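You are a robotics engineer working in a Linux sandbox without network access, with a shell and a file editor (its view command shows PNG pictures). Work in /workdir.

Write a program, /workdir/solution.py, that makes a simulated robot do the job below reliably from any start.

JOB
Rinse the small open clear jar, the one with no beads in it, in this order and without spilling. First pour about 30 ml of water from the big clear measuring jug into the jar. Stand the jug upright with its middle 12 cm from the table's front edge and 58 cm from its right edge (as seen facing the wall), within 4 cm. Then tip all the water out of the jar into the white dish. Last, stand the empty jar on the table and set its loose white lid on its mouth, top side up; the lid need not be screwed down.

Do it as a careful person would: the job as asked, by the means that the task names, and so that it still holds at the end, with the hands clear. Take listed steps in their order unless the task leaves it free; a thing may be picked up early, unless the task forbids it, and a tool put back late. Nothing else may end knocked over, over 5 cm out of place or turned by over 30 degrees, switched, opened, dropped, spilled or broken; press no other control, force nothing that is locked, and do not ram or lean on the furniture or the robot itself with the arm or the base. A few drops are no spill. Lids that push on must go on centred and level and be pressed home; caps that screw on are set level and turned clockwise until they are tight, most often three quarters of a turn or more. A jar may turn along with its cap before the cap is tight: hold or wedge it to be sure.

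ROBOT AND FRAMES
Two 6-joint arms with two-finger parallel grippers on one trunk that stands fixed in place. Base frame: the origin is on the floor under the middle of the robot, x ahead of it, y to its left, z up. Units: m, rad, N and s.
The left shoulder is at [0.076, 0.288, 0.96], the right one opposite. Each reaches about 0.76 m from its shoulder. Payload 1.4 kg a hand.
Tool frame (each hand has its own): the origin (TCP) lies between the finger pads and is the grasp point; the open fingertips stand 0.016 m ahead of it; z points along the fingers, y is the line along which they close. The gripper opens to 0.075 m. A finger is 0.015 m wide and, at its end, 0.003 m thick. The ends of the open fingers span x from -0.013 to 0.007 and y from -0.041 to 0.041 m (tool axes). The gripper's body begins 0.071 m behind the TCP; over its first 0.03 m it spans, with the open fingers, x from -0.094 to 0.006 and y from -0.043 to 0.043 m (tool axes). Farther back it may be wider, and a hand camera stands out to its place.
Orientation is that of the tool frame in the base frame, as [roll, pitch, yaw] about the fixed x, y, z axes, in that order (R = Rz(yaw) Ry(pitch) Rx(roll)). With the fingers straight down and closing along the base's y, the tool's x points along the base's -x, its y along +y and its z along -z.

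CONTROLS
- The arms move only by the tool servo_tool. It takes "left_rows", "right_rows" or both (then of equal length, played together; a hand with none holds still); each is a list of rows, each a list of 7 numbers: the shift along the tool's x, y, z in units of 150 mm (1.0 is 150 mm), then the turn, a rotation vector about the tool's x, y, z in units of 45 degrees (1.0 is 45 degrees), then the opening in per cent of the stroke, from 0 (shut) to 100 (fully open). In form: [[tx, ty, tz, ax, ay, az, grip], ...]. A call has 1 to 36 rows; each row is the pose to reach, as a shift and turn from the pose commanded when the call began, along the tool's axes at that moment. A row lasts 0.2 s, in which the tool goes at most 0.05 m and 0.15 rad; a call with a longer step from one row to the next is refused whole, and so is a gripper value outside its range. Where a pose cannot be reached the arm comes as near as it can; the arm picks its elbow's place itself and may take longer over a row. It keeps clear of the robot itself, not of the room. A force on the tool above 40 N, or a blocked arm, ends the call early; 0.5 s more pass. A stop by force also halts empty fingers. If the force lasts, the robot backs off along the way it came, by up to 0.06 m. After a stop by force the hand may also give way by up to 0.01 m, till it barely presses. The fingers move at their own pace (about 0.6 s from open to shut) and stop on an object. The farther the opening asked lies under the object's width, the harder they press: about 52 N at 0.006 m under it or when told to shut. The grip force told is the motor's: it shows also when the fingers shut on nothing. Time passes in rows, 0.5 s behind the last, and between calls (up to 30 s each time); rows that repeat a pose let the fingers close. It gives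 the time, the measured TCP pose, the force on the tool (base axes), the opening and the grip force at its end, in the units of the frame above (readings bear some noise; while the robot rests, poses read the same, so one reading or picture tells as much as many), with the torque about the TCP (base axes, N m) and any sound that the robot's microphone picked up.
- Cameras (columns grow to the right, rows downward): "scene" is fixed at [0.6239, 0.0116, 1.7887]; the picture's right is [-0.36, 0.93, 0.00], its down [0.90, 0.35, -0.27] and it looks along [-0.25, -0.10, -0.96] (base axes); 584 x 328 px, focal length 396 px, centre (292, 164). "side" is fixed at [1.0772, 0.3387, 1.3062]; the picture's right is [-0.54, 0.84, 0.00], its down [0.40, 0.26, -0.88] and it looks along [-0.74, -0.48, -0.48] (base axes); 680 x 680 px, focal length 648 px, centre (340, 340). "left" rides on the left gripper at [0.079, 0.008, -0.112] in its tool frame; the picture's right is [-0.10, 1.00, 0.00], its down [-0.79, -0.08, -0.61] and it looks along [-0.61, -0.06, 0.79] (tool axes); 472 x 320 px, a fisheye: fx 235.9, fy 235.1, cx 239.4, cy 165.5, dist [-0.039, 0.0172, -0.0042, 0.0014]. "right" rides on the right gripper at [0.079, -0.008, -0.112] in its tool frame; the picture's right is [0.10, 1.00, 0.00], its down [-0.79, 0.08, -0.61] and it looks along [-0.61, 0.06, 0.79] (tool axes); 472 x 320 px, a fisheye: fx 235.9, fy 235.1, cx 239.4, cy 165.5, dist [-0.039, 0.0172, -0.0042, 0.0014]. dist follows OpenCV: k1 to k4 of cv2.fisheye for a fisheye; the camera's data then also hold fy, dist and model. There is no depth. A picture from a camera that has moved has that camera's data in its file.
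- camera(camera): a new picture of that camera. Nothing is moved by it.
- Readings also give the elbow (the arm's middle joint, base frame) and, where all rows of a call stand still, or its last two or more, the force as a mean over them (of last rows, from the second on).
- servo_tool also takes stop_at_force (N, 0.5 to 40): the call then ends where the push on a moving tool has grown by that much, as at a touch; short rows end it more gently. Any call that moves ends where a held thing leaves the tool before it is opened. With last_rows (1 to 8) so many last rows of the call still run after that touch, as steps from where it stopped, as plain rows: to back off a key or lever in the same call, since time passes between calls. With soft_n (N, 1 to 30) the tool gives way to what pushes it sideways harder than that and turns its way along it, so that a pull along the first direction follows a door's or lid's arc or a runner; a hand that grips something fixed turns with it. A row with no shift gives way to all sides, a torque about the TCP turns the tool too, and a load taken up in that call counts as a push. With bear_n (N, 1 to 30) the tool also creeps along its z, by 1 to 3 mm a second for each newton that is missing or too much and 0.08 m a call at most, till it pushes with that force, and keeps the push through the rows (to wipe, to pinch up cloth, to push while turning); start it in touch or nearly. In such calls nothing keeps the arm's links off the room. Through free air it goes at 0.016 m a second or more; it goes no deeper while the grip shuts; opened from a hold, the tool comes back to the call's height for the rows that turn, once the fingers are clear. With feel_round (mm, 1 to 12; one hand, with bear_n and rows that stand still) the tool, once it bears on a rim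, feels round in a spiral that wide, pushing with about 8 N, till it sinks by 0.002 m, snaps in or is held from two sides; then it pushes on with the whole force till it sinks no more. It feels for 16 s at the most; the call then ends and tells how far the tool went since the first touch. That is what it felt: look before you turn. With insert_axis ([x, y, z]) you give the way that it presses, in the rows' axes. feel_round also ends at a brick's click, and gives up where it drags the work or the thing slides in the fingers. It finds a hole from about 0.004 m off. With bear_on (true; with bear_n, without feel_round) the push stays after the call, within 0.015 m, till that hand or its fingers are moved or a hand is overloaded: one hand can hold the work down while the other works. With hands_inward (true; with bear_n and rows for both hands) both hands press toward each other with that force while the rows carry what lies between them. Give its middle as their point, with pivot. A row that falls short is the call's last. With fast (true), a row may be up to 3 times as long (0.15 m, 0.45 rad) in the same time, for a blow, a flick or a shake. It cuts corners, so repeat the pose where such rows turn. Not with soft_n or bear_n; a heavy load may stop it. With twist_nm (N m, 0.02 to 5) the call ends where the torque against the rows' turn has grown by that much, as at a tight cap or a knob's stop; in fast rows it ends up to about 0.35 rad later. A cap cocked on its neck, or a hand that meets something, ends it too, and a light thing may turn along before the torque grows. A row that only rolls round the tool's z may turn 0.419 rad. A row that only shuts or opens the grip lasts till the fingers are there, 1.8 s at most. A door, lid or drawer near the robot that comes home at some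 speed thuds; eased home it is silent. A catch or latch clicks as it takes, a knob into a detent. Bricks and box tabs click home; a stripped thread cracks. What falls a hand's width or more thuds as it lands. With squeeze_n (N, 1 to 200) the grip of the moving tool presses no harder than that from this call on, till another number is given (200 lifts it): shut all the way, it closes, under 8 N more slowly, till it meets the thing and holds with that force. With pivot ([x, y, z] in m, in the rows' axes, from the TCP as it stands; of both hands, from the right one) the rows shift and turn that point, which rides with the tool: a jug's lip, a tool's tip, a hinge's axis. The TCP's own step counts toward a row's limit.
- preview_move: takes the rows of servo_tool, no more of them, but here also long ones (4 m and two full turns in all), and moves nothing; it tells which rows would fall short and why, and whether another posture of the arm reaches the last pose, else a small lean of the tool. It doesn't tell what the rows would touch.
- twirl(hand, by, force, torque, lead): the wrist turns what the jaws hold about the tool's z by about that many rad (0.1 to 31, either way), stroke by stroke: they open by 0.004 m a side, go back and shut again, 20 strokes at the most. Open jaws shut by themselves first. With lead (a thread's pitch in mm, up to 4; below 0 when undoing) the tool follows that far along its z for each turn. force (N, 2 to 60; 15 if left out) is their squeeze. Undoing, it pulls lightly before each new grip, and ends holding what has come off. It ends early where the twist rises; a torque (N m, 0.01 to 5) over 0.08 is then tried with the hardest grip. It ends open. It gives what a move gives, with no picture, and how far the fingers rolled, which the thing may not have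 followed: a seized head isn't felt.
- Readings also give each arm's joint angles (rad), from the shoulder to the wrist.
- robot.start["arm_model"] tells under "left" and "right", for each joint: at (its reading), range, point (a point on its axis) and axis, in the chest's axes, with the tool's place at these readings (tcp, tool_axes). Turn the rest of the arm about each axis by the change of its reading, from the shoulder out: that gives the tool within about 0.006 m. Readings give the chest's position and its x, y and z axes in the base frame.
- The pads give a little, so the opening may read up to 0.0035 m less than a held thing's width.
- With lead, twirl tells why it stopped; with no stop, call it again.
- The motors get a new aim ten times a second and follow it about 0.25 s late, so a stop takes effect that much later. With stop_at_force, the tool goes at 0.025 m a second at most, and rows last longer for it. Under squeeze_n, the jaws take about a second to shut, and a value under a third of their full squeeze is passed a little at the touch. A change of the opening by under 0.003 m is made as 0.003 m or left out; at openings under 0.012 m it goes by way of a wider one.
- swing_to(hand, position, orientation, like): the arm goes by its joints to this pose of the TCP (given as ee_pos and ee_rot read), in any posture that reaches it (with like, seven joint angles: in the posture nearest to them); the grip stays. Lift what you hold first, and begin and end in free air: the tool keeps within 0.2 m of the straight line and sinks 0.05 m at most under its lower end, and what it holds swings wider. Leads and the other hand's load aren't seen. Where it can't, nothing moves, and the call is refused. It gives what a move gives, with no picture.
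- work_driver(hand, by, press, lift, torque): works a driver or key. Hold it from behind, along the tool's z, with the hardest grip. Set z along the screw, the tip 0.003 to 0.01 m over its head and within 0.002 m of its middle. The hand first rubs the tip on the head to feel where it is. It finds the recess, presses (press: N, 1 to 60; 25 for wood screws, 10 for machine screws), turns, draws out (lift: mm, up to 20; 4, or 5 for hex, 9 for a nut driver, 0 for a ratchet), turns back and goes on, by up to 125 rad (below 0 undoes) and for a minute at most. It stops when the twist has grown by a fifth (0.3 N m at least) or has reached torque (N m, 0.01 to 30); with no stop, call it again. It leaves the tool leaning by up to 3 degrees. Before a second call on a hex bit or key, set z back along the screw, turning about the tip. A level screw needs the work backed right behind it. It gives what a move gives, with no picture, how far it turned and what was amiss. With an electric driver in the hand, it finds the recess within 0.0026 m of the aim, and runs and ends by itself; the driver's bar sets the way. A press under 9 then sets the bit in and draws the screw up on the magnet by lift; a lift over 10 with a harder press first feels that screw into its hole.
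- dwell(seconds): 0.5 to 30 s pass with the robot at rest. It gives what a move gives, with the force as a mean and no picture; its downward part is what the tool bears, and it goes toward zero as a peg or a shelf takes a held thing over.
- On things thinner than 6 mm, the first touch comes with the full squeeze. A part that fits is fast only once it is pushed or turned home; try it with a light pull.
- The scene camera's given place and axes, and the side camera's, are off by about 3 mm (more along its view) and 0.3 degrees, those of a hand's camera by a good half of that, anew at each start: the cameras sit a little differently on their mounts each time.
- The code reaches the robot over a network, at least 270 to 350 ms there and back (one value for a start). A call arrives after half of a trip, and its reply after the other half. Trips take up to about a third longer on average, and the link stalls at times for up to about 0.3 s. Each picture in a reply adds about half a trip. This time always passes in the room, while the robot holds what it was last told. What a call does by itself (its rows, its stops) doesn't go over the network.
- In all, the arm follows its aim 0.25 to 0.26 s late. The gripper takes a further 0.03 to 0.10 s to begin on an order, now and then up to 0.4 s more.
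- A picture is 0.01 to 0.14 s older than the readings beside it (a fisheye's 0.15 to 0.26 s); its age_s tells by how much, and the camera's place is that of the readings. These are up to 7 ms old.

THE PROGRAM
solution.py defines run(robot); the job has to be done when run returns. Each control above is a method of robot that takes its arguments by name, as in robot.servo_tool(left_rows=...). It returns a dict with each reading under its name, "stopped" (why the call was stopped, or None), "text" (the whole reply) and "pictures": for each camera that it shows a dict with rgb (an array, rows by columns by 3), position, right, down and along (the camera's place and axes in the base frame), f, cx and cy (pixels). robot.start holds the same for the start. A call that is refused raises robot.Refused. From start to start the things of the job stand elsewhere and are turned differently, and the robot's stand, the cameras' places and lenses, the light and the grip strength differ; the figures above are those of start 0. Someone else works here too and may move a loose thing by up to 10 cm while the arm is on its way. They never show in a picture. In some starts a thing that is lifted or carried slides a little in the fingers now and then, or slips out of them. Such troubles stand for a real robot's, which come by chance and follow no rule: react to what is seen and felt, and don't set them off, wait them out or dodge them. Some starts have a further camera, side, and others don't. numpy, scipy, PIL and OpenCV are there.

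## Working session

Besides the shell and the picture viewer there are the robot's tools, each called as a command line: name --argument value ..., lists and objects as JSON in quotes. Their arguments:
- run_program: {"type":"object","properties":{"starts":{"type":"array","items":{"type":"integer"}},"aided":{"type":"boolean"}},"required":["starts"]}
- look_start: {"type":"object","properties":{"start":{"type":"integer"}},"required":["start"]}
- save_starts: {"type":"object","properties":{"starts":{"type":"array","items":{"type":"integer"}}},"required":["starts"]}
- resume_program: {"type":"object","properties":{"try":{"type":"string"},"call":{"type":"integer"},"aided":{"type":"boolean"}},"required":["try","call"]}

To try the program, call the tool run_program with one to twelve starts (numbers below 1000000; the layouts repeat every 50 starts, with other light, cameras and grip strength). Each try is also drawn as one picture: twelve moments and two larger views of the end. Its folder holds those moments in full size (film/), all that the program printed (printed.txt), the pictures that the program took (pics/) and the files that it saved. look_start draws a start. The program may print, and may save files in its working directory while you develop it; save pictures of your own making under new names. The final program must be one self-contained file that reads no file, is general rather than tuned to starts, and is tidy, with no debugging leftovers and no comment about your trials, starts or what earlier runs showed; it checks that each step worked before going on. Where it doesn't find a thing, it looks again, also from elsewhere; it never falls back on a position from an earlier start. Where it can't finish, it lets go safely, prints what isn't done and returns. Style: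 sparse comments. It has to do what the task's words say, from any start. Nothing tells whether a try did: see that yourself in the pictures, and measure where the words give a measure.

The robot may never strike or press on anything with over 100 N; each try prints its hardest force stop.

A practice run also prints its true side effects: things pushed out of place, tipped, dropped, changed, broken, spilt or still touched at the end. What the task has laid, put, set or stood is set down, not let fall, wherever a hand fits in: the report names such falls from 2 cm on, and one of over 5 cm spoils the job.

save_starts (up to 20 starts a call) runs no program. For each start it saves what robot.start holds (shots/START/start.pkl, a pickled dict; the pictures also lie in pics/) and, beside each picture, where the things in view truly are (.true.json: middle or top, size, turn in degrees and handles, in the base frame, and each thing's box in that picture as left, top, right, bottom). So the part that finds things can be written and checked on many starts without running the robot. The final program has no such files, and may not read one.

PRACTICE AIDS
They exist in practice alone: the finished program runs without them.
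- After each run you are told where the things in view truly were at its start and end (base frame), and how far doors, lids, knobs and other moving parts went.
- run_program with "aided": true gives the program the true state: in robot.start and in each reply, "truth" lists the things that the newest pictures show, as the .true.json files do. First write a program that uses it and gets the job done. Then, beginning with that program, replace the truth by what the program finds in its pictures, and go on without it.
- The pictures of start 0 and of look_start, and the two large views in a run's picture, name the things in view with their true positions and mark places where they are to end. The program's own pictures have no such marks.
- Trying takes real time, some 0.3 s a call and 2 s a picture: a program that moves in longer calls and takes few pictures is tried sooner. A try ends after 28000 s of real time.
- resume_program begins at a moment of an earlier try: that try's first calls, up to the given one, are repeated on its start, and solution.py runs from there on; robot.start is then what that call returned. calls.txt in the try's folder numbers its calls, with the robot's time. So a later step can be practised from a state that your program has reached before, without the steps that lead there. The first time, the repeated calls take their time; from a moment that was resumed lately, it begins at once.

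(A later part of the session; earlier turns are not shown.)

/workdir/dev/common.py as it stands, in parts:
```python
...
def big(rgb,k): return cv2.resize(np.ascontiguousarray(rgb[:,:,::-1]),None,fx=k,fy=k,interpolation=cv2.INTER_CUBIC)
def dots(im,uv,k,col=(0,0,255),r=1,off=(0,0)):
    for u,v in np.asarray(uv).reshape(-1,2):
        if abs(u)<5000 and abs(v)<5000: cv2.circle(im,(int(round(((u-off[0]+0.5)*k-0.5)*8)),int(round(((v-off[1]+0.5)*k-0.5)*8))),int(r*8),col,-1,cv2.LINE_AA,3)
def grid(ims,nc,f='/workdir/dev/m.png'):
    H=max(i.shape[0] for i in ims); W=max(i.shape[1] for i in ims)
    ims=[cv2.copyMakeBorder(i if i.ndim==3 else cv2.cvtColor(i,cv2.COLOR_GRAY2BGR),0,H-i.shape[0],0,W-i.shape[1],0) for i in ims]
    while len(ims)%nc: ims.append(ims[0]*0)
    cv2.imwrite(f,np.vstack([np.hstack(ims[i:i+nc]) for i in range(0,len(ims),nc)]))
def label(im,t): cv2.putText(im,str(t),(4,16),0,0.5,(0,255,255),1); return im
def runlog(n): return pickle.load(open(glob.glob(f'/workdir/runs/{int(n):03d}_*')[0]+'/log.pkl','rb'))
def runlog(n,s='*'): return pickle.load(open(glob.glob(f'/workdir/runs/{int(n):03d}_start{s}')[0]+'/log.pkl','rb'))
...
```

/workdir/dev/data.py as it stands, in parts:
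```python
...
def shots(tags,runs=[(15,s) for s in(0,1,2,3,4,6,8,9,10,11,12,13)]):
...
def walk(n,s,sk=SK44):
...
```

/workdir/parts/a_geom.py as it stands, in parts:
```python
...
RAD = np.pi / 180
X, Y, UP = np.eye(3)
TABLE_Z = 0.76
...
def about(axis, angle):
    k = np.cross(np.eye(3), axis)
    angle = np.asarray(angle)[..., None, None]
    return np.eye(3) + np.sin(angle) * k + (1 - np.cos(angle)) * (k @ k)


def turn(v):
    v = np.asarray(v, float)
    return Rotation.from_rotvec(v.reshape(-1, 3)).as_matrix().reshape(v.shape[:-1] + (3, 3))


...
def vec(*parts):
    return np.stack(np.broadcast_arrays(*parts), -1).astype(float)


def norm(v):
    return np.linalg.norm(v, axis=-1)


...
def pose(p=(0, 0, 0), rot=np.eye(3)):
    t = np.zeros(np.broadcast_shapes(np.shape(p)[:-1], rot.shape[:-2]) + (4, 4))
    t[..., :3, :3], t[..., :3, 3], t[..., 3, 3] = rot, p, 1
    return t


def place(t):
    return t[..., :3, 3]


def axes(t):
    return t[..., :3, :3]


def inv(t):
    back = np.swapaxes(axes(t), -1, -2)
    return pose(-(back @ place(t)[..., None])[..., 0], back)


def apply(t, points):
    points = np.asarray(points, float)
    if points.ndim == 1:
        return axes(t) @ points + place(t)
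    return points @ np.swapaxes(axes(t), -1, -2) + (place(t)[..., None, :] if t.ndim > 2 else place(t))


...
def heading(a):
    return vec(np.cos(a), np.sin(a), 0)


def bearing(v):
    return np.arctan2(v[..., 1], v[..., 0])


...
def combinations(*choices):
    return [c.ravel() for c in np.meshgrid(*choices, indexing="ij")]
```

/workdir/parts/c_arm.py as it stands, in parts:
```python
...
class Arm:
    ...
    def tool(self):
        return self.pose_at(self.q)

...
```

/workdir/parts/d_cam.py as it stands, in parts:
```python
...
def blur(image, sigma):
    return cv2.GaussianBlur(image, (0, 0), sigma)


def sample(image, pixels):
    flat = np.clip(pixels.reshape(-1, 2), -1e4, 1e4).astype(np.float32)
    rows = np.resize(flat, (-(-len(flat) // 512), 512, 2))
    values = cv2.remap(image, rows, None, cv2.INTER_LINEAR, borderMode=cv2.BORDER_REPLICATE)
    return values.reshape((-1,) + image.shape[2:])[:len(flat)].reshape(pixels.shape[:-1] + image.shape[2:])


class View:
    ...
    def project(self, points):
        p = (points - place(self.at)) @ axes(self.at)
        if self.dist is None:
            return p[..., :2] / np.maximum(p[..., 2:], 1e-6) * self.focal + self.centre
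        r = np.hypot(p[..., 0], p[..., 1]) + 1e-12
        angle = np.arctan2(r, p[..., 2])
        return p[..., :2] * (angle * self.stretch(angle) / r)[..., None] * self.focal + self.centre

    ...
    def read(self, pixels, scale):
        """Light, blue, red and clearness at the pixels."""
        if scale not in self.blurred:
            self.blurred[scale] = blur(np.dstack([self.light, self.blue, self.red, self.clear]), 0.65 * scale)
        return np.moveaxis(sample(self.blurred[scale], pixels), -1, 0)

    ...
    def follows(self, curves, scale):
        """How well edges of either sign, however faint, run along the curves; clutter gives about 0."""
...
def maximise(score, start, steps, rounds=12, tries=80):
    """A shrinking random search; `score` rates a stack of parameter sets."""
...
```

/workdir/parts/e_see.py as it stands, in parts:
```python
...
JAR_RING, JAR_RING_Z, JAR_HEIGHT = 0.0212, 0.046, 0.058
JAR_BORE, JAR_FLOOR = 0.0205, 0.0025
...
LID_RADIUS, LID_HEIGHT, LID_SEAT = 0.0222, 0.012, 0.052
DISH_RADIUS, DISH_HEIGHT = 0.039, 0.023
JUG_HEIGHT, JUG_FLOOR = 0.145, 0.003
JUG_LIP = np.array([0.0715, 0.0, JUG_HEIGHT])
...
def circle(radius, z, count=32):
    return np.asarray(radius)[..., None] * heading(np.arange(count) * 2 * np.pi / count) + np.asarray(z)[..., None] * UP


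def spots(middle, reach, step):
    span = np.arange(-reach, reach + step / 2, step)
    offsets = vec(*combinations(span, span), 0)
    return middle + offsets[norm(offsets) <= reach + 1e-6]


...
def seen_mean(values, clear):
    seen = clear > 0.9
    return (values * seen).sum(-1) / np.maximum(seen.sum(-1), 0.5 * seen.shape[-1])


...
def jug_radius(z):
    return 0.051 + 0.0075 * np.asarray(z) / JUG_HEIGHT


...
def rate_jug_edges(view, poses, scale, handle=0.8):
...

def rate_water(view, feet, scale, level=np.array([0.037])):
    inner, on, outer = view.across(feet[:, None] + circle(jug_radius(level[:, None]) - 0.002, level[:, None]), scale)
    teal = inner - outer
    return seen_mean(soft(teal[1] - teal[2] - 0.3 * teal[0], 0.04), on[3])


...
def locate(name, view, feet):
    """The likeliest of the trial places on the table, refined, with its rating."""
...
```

View /workdir/dev/m.png

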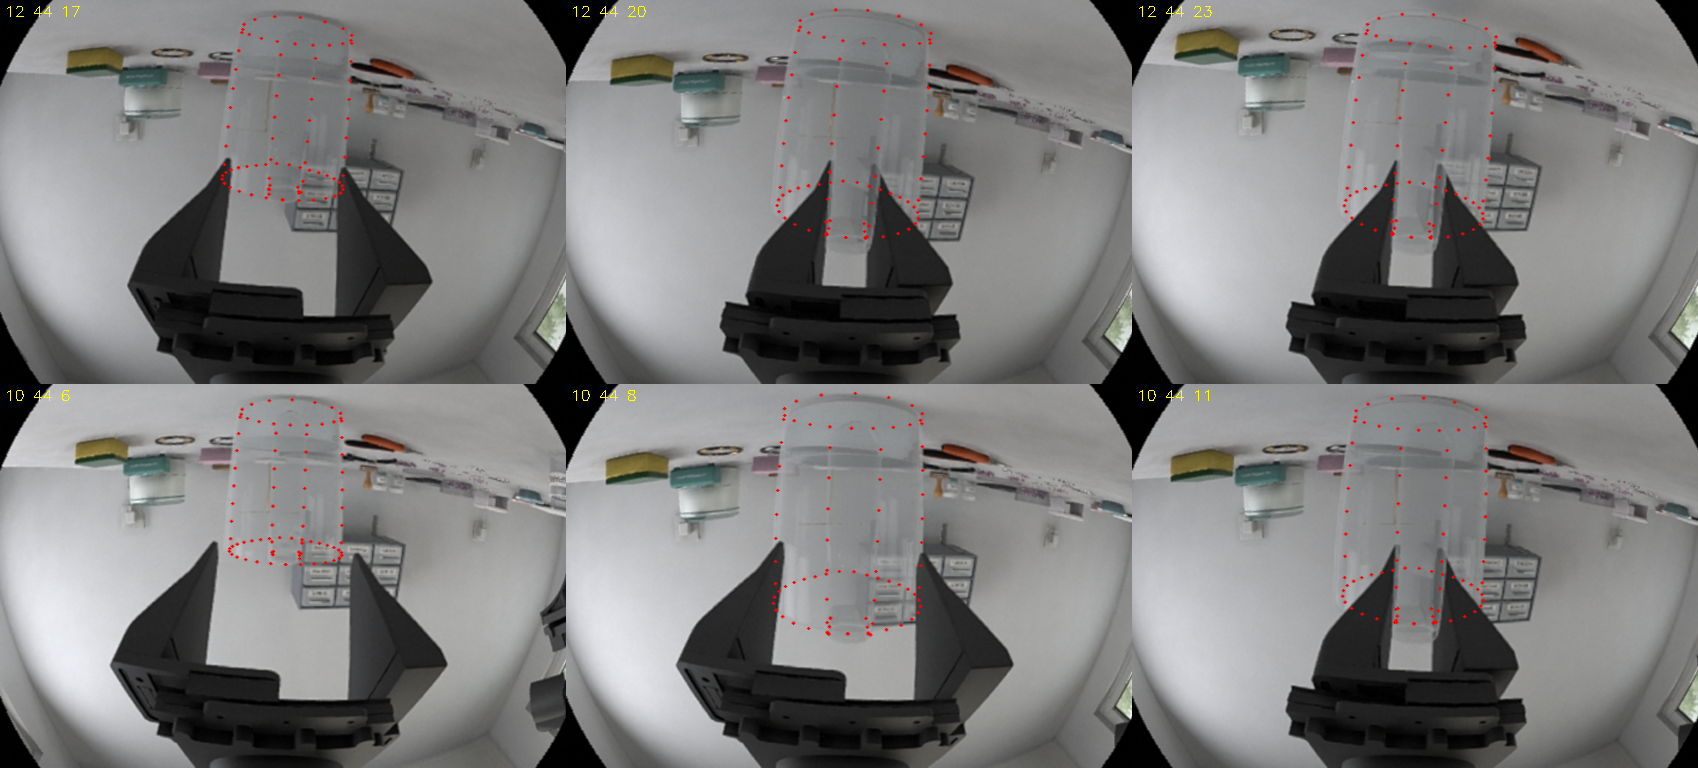

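```bash
cd /workdir; cat >> parts/e_see.py <<'E'


def fit(rate, view, start, spread, scales, pivot=np.zeros(3)):
    """The pose near `start` that rates best; `spread` is its likely shift and turn, in its own axes."""
    def trial(x):
        x = x * spread
        return start @ pose(pivot + x[..., :3], turn(x[..., 3:])) @ pose(-pivot)

    best = np.zeros(6)
    for scale in scales:
        best, score = maximise(lambda x: rate(view, trial(x), scale) - 0.015 * (x * x).sum(-1), best, [0.33 * scale] * 6, 14, 90)
    return trial(best), score


def rate_lid_edges(view, poses, scale):
    near = bearing(apply(inv(poses[0]), place(view.at))) + np.linspace(-1.3, 1.3, 16)
    top, skirt = circle(LID_RADIUS, LID_HEIGHT, 48), LID_RADIUS * heading(near)
    return view.follows(apply(poses, top), scale).mean(-1) + 0.4 * view.follows(apply(poses, skirt), scale).mean(-1)


def measure_jug(views, feet, likely_yaw=None):
    """The standing jug's pose and its water level; hand cameras count most."""
    def rate(view, x, scale, handle):
        edges = rate_jug_edges(view, pose(x[:, :3], about(UP, x[:, 4])), scale, handle)
        return edges + 0.7 * rate_water(view, x[:, :3], scale, x[:, 3]) - 0.02 * ((x[:, 2] - TABLE_Z) / 0.005) ** 2

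    yaws = np.arange(-180, 180, 3) * RAD
    votes, fits = 0 if likely_yaw is None else 0.3 * np.cos(yaws - likely_yaw), []
    for view, foot in zip(views, feet):
        best = np.r_[foot, USUAL_LEVEL, 0]
        for scale in (2.0, 1.0):
            best, _ = maximise(lambda x: rate(view, x, scale, 0), best, np.array([0.002, 0.002, 0.001, 0.003, 0]) * scale, 10, 60)
        votes = votes + rate_jug_edges(view, pose(best[:3], about(UP, yaws)), 1.5)
        fits.append(best[:4])
    fits = [maximise(lambda x: rate(view, x, 1.0, 0.8), np.r_[start, yaws[np.argmax(votes)]], [0.0015, 0.0015, 0.001, 0.002, 0.04])[0]
            for view, start in zip(views, fits)]
    best = np.average(fits, 0, [0.01 if view.dist is None else 1 for view in views])
    return pose(best[:3], about(UP, best[4])), best[3]


def brimming_tilt(level):
    """The tilt at which a jug that is filled so far begins to pour."""
    span = np.arange(-0.06, 0.06, 0.003)
    cells = vec(*combinations(span, span, np.arange(JUG_FLOOR, JUG_HEIGHT, 0.001)))
    cells = cells[norm(cells[:, :2]) < jug_radius(cells[:, 2]) - 0.002]
    to_lip = JUG_LIP - cells
    return np.quantile(np.arctan2(to_lip[:, 2], to_lip[:, 0]), (cells[:, 2] > level).mean())


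def water_in_jar(view, foot, dry=None):
    """Millilitres in the jar, from the height of its teal surface; `dry` is the same view without water."""
    teal = blur(view.blue - view.red - (0 if dry is None else dry.blue - dry.red), 1.0)
    teal -= np.median(sample(teal, view.project(foot + circle(0.045, 0.0))))
    depths = np.arange(0, 0.04, 0.00025)
    surfaces = spots(foot + UP * JAR_FLOOR, 0.95 * JAR_BORE, 0.002) + depths[:, None, None] * UP
    values = sample(teal, view.project(surfaces))
    strongest = np.percentile(values, 95)
    if strongest < 0.028:
        return 0.0
    covered = (2.5 * values / strongest - 0.75).clip(0, 1).mean(-1)
    return 1e6 * np.pi * JAR_BORE ** 2 * depths[np.argmax(covered - 2 * depths)]
E
sed -i 's/^JUG_HEIGHT, JUG_FLOOR = 0.145, 0.003/JUG_HEIGHT, JUG_FLOOR, USUAL_LEVEL = 0.145, 0.003, 0.037/; s/level=np.array(\[0.037\])/level=np.array([USUAL_LEVEL])/' parts/e_see.py
cat > dev/t.py <<'E'
exec(open('dev/data.py').read())
for l in(.03,.035,.04,.045): print(l,brimming_tilt(l)/RAD)
ref=None; o=[]
for i,c,v,th,arms in walk(12,44):
    if c!='left' or i<27: continue
    if ref is None: foot,sc=locate('jar',v,spots(place(th['jar']),0.02,0.003)); print(foot-place(th['jar']),sc)
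    if i<=33: ref=v; continue
    o.append('%d:%.0f/%.0f'%(i,water_in_jar(v,foot,ref),water_in_jar(v,foot)))
print(*o); o=[]
for i,c,v,th,arms in walk(13,44):
    if c=='left' and i in(3,5,45,48):
        foot,sc=locate('jar',v,spots(place(th['jar']),0.02,0.003)); print(i,sc,water_in_jar(v,foot))
for s,i,c,tag,v,th,A,tb in shots(('jar','watch')):
    if 'jar' in th:
        foot,sc=locate('jar',v,spots(place(th['jar']),0.02,0.003)); o.append('%.0f'%water_in_jar(v,foot))
print(*o)
E
python3 dev/t.py; python3 -c "
import sys; sys.argv=['']; exec(open('dev/data.py').read())
for i,c,v,th,arms in walk(12,44):
    if c=='scene' and i<20: print(measure_jug([v],[place(th['jug'])])[1])"
```

```text
0.03 61.2556156238275
0.035 59.30027744918563
0.04 57.443334207893294
0.045 55.9705064713731
[ 0.0003 -0.0054  0.0009] 0.4968302215383206
38:0/0 39:0/0 41:0/0 42:0/0 44:0/0 45:0/0 47:0/0 48:0/0 50:0/0 51:0/0 53:0/0 54:0/0 56:0/0 57:3/3 59:8/9 60:11/11 62:16/16 63:17/17 65:22/22 66:22/21 68:26/26 69:28/28 71:29/29 72:30/30 74:44/43 76:44/43 79:44/43
3 0.4025622339935845 42.248138005475546
5 0.31270104232379037 41.25794727097221
45 0.5553405997526935 0.0
48 0.5691317063248339 2.9705722035099993
0 0 0 0 0 0 0 0 0 0 0 0 0 0 0 0 0 10 0 0 0 0 0 0 0 0 0 0 0 0 0 0 4 0 1
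0.03974357285681636
0.04540166938032109
```

```bash
cd /workdir; cat > dev/t.py <<'E'
exec(open('dev/data.py').read())
ref=None; ims=[]
for i,c,v,th,arms in walk(12,44):
    if c!='left' or i<27: continue
    if ref is None: foot,sc=locate('jar',v,spots(place(th['jar']),0.02,0.003))
    if i<=33: ref=v; continue
    if i in(60,63,66,69,72,76):
        ml=water_in_jar(v,foot,ref); z=JAR_FLOOR+ml/1e6/np.pi/JAR_BORE**2
        u=v.project(foot+UP*0.03); off=(int(u[0])-36,int(u[1])-40); cut=lambda a:a[off[1]:off[1]+80,off[0]:off[0]+72]
        t=blur(v.blue-v.red-ref.blue+ref.red,1.0)
        for im in(big(np.clip((cut(v.rgb)-100.)*2.5+128,0,255).astype('u1'),4),big(np.dstack([np.clip(60+cut(t)*1200,0,255).astype('u1')]*3),4)):
            dots(im,v.project(foot+circle(JAR_BORE,z)),4,off=off); dots(im,v.project(foot+circle(JAR_RING,JAR_RING_Z,16)),4,(0,255,0),off=off); dots(im,v.project(foot+circle(0.023,0,16)),4,(255,255,0),off=off); ims.append(label(im[::-1,::-1].copy(),'%d %.0f'%(i,ml)))
grid(ims[::2]+ims[1::2],6)
E
python3 dev/t.py
```

```text
(no output)
```

View /workdir/dev/m.png

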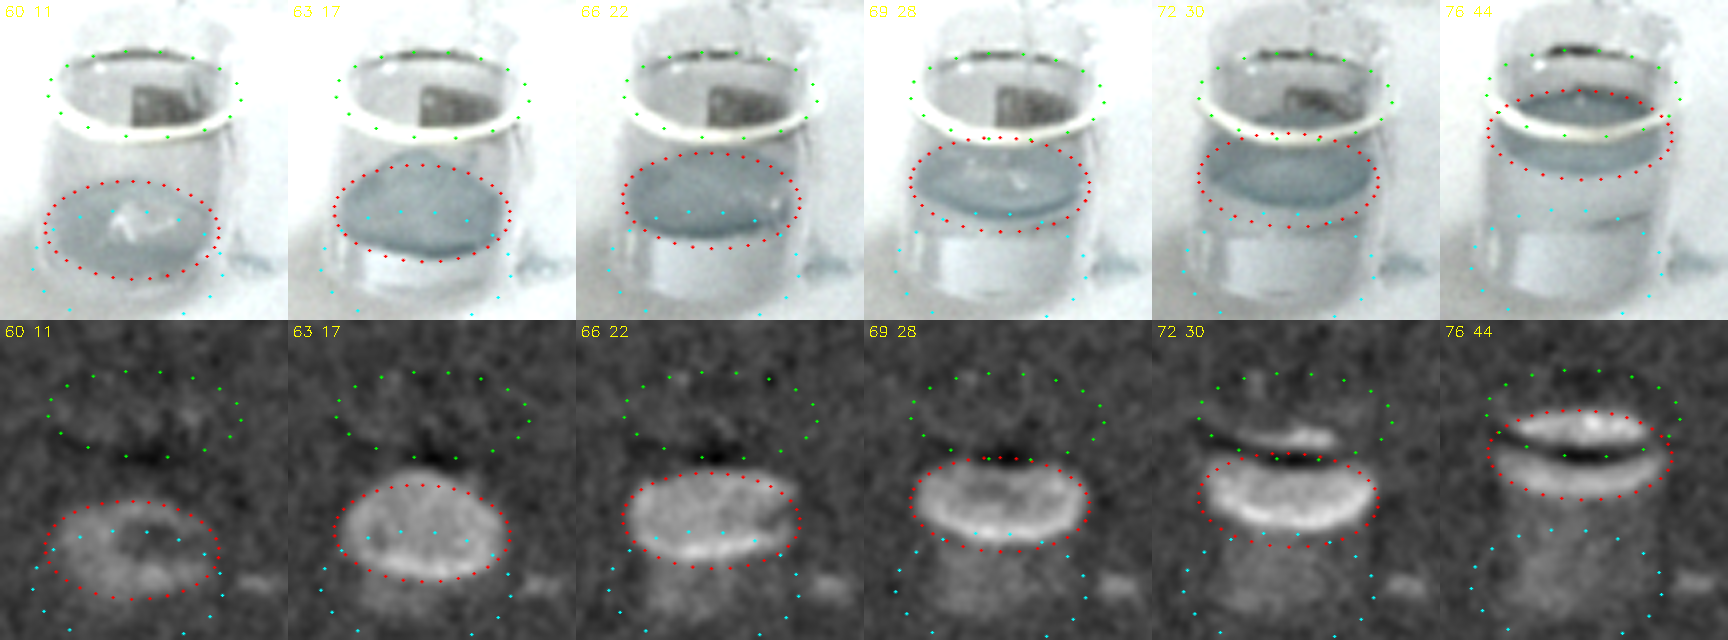

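```bash
cd /workdir; python3 - <<'E'
s=open('/workdir/parts/e_see.py').read()
a=s.index('    depths = np.arange(0, 0.04, 0.00025)')
s=s[:a]+'''    depths = np.arange(0, 0.04, 0.00025)
    pixels = view.project(spots(foot + UP * JAR_FLOOR, JAR_BORE, 0.002) + depths[:, None, None] * UP)
    ring = foot + JAR_RING * heading(bearing(place(view.at) - foot) + np.linspace(-1.7, 1.7, 60)) + UP * JAR_RING_Z
    free = np.ones_like(teal)
    cv2.polylines(free, [np.round(view.project(ring)).astype(np.int32)], False, 0, 6)
    values, free = sample(teal, pixels), sample(free, pixels)
    strongest = np.percentile(values, 95)
    if strongest < 0.028:
        return 0.0
    covered = seen_mean((2.5 * values / strongest - 0.75).clip(0, 1), free)
    return 1e6 * np.pi * JAR_BORE ** 2 * depths[np.argmax(covered - 2 * depths)]
'''
s=s.replace('''    to_lip = JUG_LIP - cells
    return np.quantile(np.arctan2(to_lip[:, 2], to_lip[:, 0]), (cells[:, 2] > level).mean())''','''    to_brim = vec(jug_radius(JUG_HEIGHT), 0, JUG_HEIGHT) - cells
    return np.quantile(np.arctan2(to_brim[:, 2], to_brim[:, 0]), (cells[:, 2] > level).mean())''')
open('/workdir/parts/e_see.py','w').write(s)
E
cat > dev/t.py <<'E'
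exec(open('dev/data.py').read())
for l in(.03,.035,.04,.045): print(l,'%.2f'%(brimming_tilt(l)/RAD),'%.0f ml'%(1e6*np.pi*(jug_radius(l/2)-.002)**2*(l-.003)))
ref=None; o=[]
for i,c,v,th,arms in walk(12,44):
    if c!='left' or i<27: continue
    if ref is None: foot,sc=locate('jar',v,spots(place(th['jar']),0.02,0.003))
    if i<=33: ref=v; continue
    z=arms['right'].tool[:3,2]
    if i>45: o.append('%d(%.2f):%.0f/%.0f'%(i,72-np.arccos(-z[2])/RAD,water_in_jar(v,foot,ref),water_in_jar(v,foot)))
print(*o); o=[]
E
python3 dev/t.py; grep 'jug tilt' runs/012_start44/printed.txt | cut -c1-70 | sed -n '3,18p'
```

```text
0.03 68.08 210 ml
0.035 65.98 250 ml
0.04 63.98 291 ml
0.045 62.40 332 ml
47(60.11):0/0 48(60.11):0/0 50(60.91):0/0 51(60.91):0/0 53(60.97):0/0 54(60.97):0/0 56(61.43):0/0 57(61.43):2/4 59(61.89):8/9 60(61.89):11/11 62(62.28):15/15 63(62.28):17/17 65(62.52):22/21 66(62.52):23/23 68(62.85):29/29 69(62.85):30/30 71(63.48):33/33 72(63.48):35/34 74(56.10):44/43 76(56.10):44/44 79(34.21):44/43
     jug tilt 34.9/35 lip [0.3891 0.0283 0.8853] G [-77.8  -3.2 102.1]
     jug tilt 56.7/57 lip [0.4119 0.0545 0.8349] G [-80.4  -4.3 103.1]
     jug tilt 56.4/57 lip [0.415  0.0527 0.8355] G [-80.3  -5.  102.6]
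     jug tilt 56.4/57 lip [0.4164 0.0494 0.8335] G [-80.3  -5.  103.2]
     jug tilt 57.6/58 lip [0.4135 0.0492 0.8332] G [-80.6  -4.6 102.7]
     jug tilt 59.3/60 lip [0.4138 0.0494 0.8311] G [-80.6  -4.9 102.7]
     jug tilt 60.5/60 lip [0.4133 0.0489 0.8299] G [-80.7  -4.6 102.8]
     jug tilt 60.5/60 lip [0.4143 0.0499 0.8299] G [-80.6  -5.3 102.5]
     jug tilt 60.9/61 lip [0.413  0.0496 0.8291] G [-80.2  -5.7 102.6]
     jug tilt 61.4/61 lip [0.4138 0.0494 0.8292] G [-80.6  -4.6 102.7]
     jug tilt 61.9/62 lip [0.4136 0.0502 0.8284] G [-80.7  -5.4 102.4]
     jug tilt 61.9/62 lip [0.4136 0.0502 0.8294] G [-80.7  -4.9 102.7]
     jug tilt 62.6/63 lip [0.4132 0.0498 0.828 ] G [-81.   -5.4 102.8]
     jug tilt 62.6/63 lip [0.4142 0.0508 0.829 ] G [-80.8  -5.2 102.7]
     jug tilt 63.5/63 lip [0.4137 0.0503 0.8293] G [-80.6  -4.5 102.2]
     jug tilt 64.2/64 lip [0.4133 0.0499 0.8281] G [-81.1  -5.3 102.5]
```

```bash
cd /workdir; python3 -c "
exec(open('dev/common.py').read())
L=runlog(12,44)
for i in (69,70,71,72,73,74): print(L[i][0],L[i][2].get('clock'),[ (k,v.get('age_s')) for k,v in L[i][2].get('pictures',{}).items()], list(L[i][2].keys())[:6])
print(L[70][2]['text'][:900]); print(L[71][2]['text'][:400])
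"; cat dev/p5.py | head -20; grep -h -A3 'stopped' runs/0*/printed.txt | head
```

```text
camera None [('left', 0.231)] ['stopped', 'text', 'taken', 'truth', 'pictures']
servo_tool 96.4 [] ['stopped', 'text', 'clock', 'left_ee_pos', 'left_ee_rot', 'left_force']
camera None [('left', 0.235)] ['stopped', 'text', 'taken', 'truth', 'pictures']
camera None [('left', 0.234)] ['stopped', 'text', 'taken', 'truth', 'pictures']
servo_tool 99.6 [] ['stopped', 'text', 'clock', 'left_ee_pos', 'left_ee_rot', 'left_force']
camera None [('left', 0.245)] ['stopped', 'text', 'taken', 'truth', 'pictures']
clock: 96.4
left_ee_pos: [0.3984, 0.1281, 0.8472]
left_ee_rot: [3.138, 0.604, 2.95]
left_force: [-2.5, 1.3, 0.9]
left_ft_torque: [0.0, 0.09, -0.03]
left_gripper_width: 0.0
left_finger_force: 36.1
left_joint angles: [0.522, 0.223, 0.0, 2.208, 0.133, 1.759, 0.274]
left_elbow: [0.128, 0.2609, 1.2169]
right_ee_pos: [0.3445, -0.0291, 0.947]
right_ee_rot: [-3.136, 0.124, -2.3]
right_force: [-7.2, -7.3, -6.9]
right_ft_torque: [-0.01, 0.02, -0.02]
right_gripper_width: 0.0198
right_finger_force: 52.6
right_joint angles: [0.768, 0.534, 0.0, 1.262, 1.222, 1.567, -0.073]
right_elbow: [0.1711, -0.1931, 1.1871]
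right joints allow a turn about the tool's z of: [2.094, -1.92]
chest position: [0.0003, 0.0, 0.96]
chest axes: [[1.0, 0.0, -0.0001], [0.0, 1.0, 0.0], [0.0001, 0.0, 1.0]]
taken
def main(robot):
    L,R=Arm(robot,'left'),Arm(robot,'right')
    def jmove(A,q):
        n=int(np.abs(q-A.goal).max()/0.07)+2; t=np.arange(1,n+1)/n
        A.follow([A.goal+(q-A.goal)*s for s in t*t*(3-2*t)])
    for A,s in((L,1),(R,-1)):
        A.opening=0.0
        A.move(pose([min(A.target[0,3],0.3),A.target[1,3],1.0],A.target[:3,:3]),speed=0.15)
        jmove(A,joints(A.side,pose([0.2,0.5*s,1.0],aim(s*0.9,0.2))))
    robot.camera(camera='scene'); robot.camera(camera='side')
    for A,s in((L,1),(R,-1)):
        for p,yaw,lean in (((0.38,0.25,0.98),0,0),((0.40,0.2,0.98),-70,0),((0.45,0.15,0.97),-20,20),((0.5,0.12,0.97),-70,30),((0.52,0.25,0.97),40,30),((0.6,0.15,0.97),-15,45),((0.5,0.05,0.97),-30,15),((0.35,0.1,1.05),0,-10),((0.33,0.3,0.97),-20,10)):
            q=joints(A.side,pose([p[0],p[1]*s,p[2]],aim(s*yaw*RAD,lean*RAD)))
            if margin(q)<0.02: print('skip',p,yaw,lean); continue
            jmove(A,q); robot.camera(camera=A.side)
        jmove(A,joints(A.side,pose([0.2,0.5*s,1.0],aim(s*0.9,0.2))))
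dict_keys(['stopped', 'text', 'clock', 'left_ee_pos', 'left_ee_rot', 'left_force', 'left_ft_torque', 'left_gripper_width', 'left_finger_force', 'left_joint angles', 'left_elbow', 'right_ee_pos', 'right_ee_rot', 'right_force', 'right_ft_torque', 'right_gripper_width', 'right_finger_force', 'right_joint angles', 'right_elbow', "right joints allow a turn about the tool's z of", 'chest position', 'chest axes', 'truth', 'pictures', 'cmd'])
look1 right t 2.8 err [-0.6 -3.   0.4] [-0.09 -0.57  0.32] F [-3.3 -1.2 -0.4] [0.04, 0.02, 0.07] w 0.075 None []
taken
[{'name': 'water jug', 'centre': [0.547, -0.219, 0.832], 'size': [0.173, 0.12, 0.145], 'yaw': 180.0, 'tilt': 0, 'foot_top_z': [0.76, 0.905], 'handles': [[0.467, -0.218, 0.84]]}, {'name': 'spare bead jar', 'centre': [0.439, 0.116, 0.789], 'size': [0.046, 0.046, 0.058], 'yaw': 56.0, 'tilt': 0, 'foot_top_z': [0.76, 0.818]}, {'name': 'work table', 'top': [0.7, 0.1, 0.76], 'size': [1.44, 0.74], 'yaw': -90.0}, {'name': 'sorting dish', 'centre': [0.484, 0.358, 0.772], 'size': [0.08, 0.078, 0.023], 'yaw': -95.0, 'tilt': 0, 'foot_top_z': [0.76, 0.783]}, {'name': 'jar lid', 'centre': [0.4, 0.2, 0.766], 'size': [0.045, 0.045, 0.012], 'yaw': -90.0, 'tilt': 0, 'foot_top_z': [0.76, 0.772]}, {'name': 'brass bangle', 'centre': [0.67, -0.32, 0.762], 'size': [0.068, 0.068, 0.006], 'yaw': -90.0, 'tilt': 0, 'foot_top_z': [0.759, 0.765]}, {'name': 'round-nose pliers handle', 'centre': [0.582, -0.005, 0.766], 'moves': 'turns', 'axis': [0.0, 0.0, 1.0], 'pivot': [0.597, 0.025, 0.766], 'now': -0.0, 'shut_open': [0.0, 15.0]}, {'name': 'steel bangle', 'centre': [0.7, -0.235, 0.762], 'size': [0.068, 0.068, 0.006], 'yaw': -90.0, 'tilt': 0, 'foot_top_z': [0.759, 0.765]}, {'name': 'round-nose pliers', 'centre': [0.607, -0.001, 0.766], 'size': [0.129, 0.033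, 0.012], 'yaw': -90.0, 'tilt': 0, 'foot_top_z': [0.76, 0.772]}, {'name': 'sponge', 'centre': [0.63, -0.43, 0.776], 'corners': [[0.679, -0.408, 0.763], [0.591, -0.393, 0.763], [0.581, -0.452, 0.777], [0.669, -0.467, 0.789]], 'top_z': 0.792}, {'name': 'gift box lid', 'centre': [0.82, -0.26, 0.781], 'size': [0.074, 0.074, 0.012], 'yaw': -90.0, 'tilt': 0, 'foot_top_z': [0.775, 0.787]}, {'name': 'ear hook', 'centre': [0.642, 0.255, 0.761], 'size': [0.023, 0.017, 0.004], 'yaw': -35.0, 'tilt': 6, 'foot_top_z': [0.758, 0.764]}]
```

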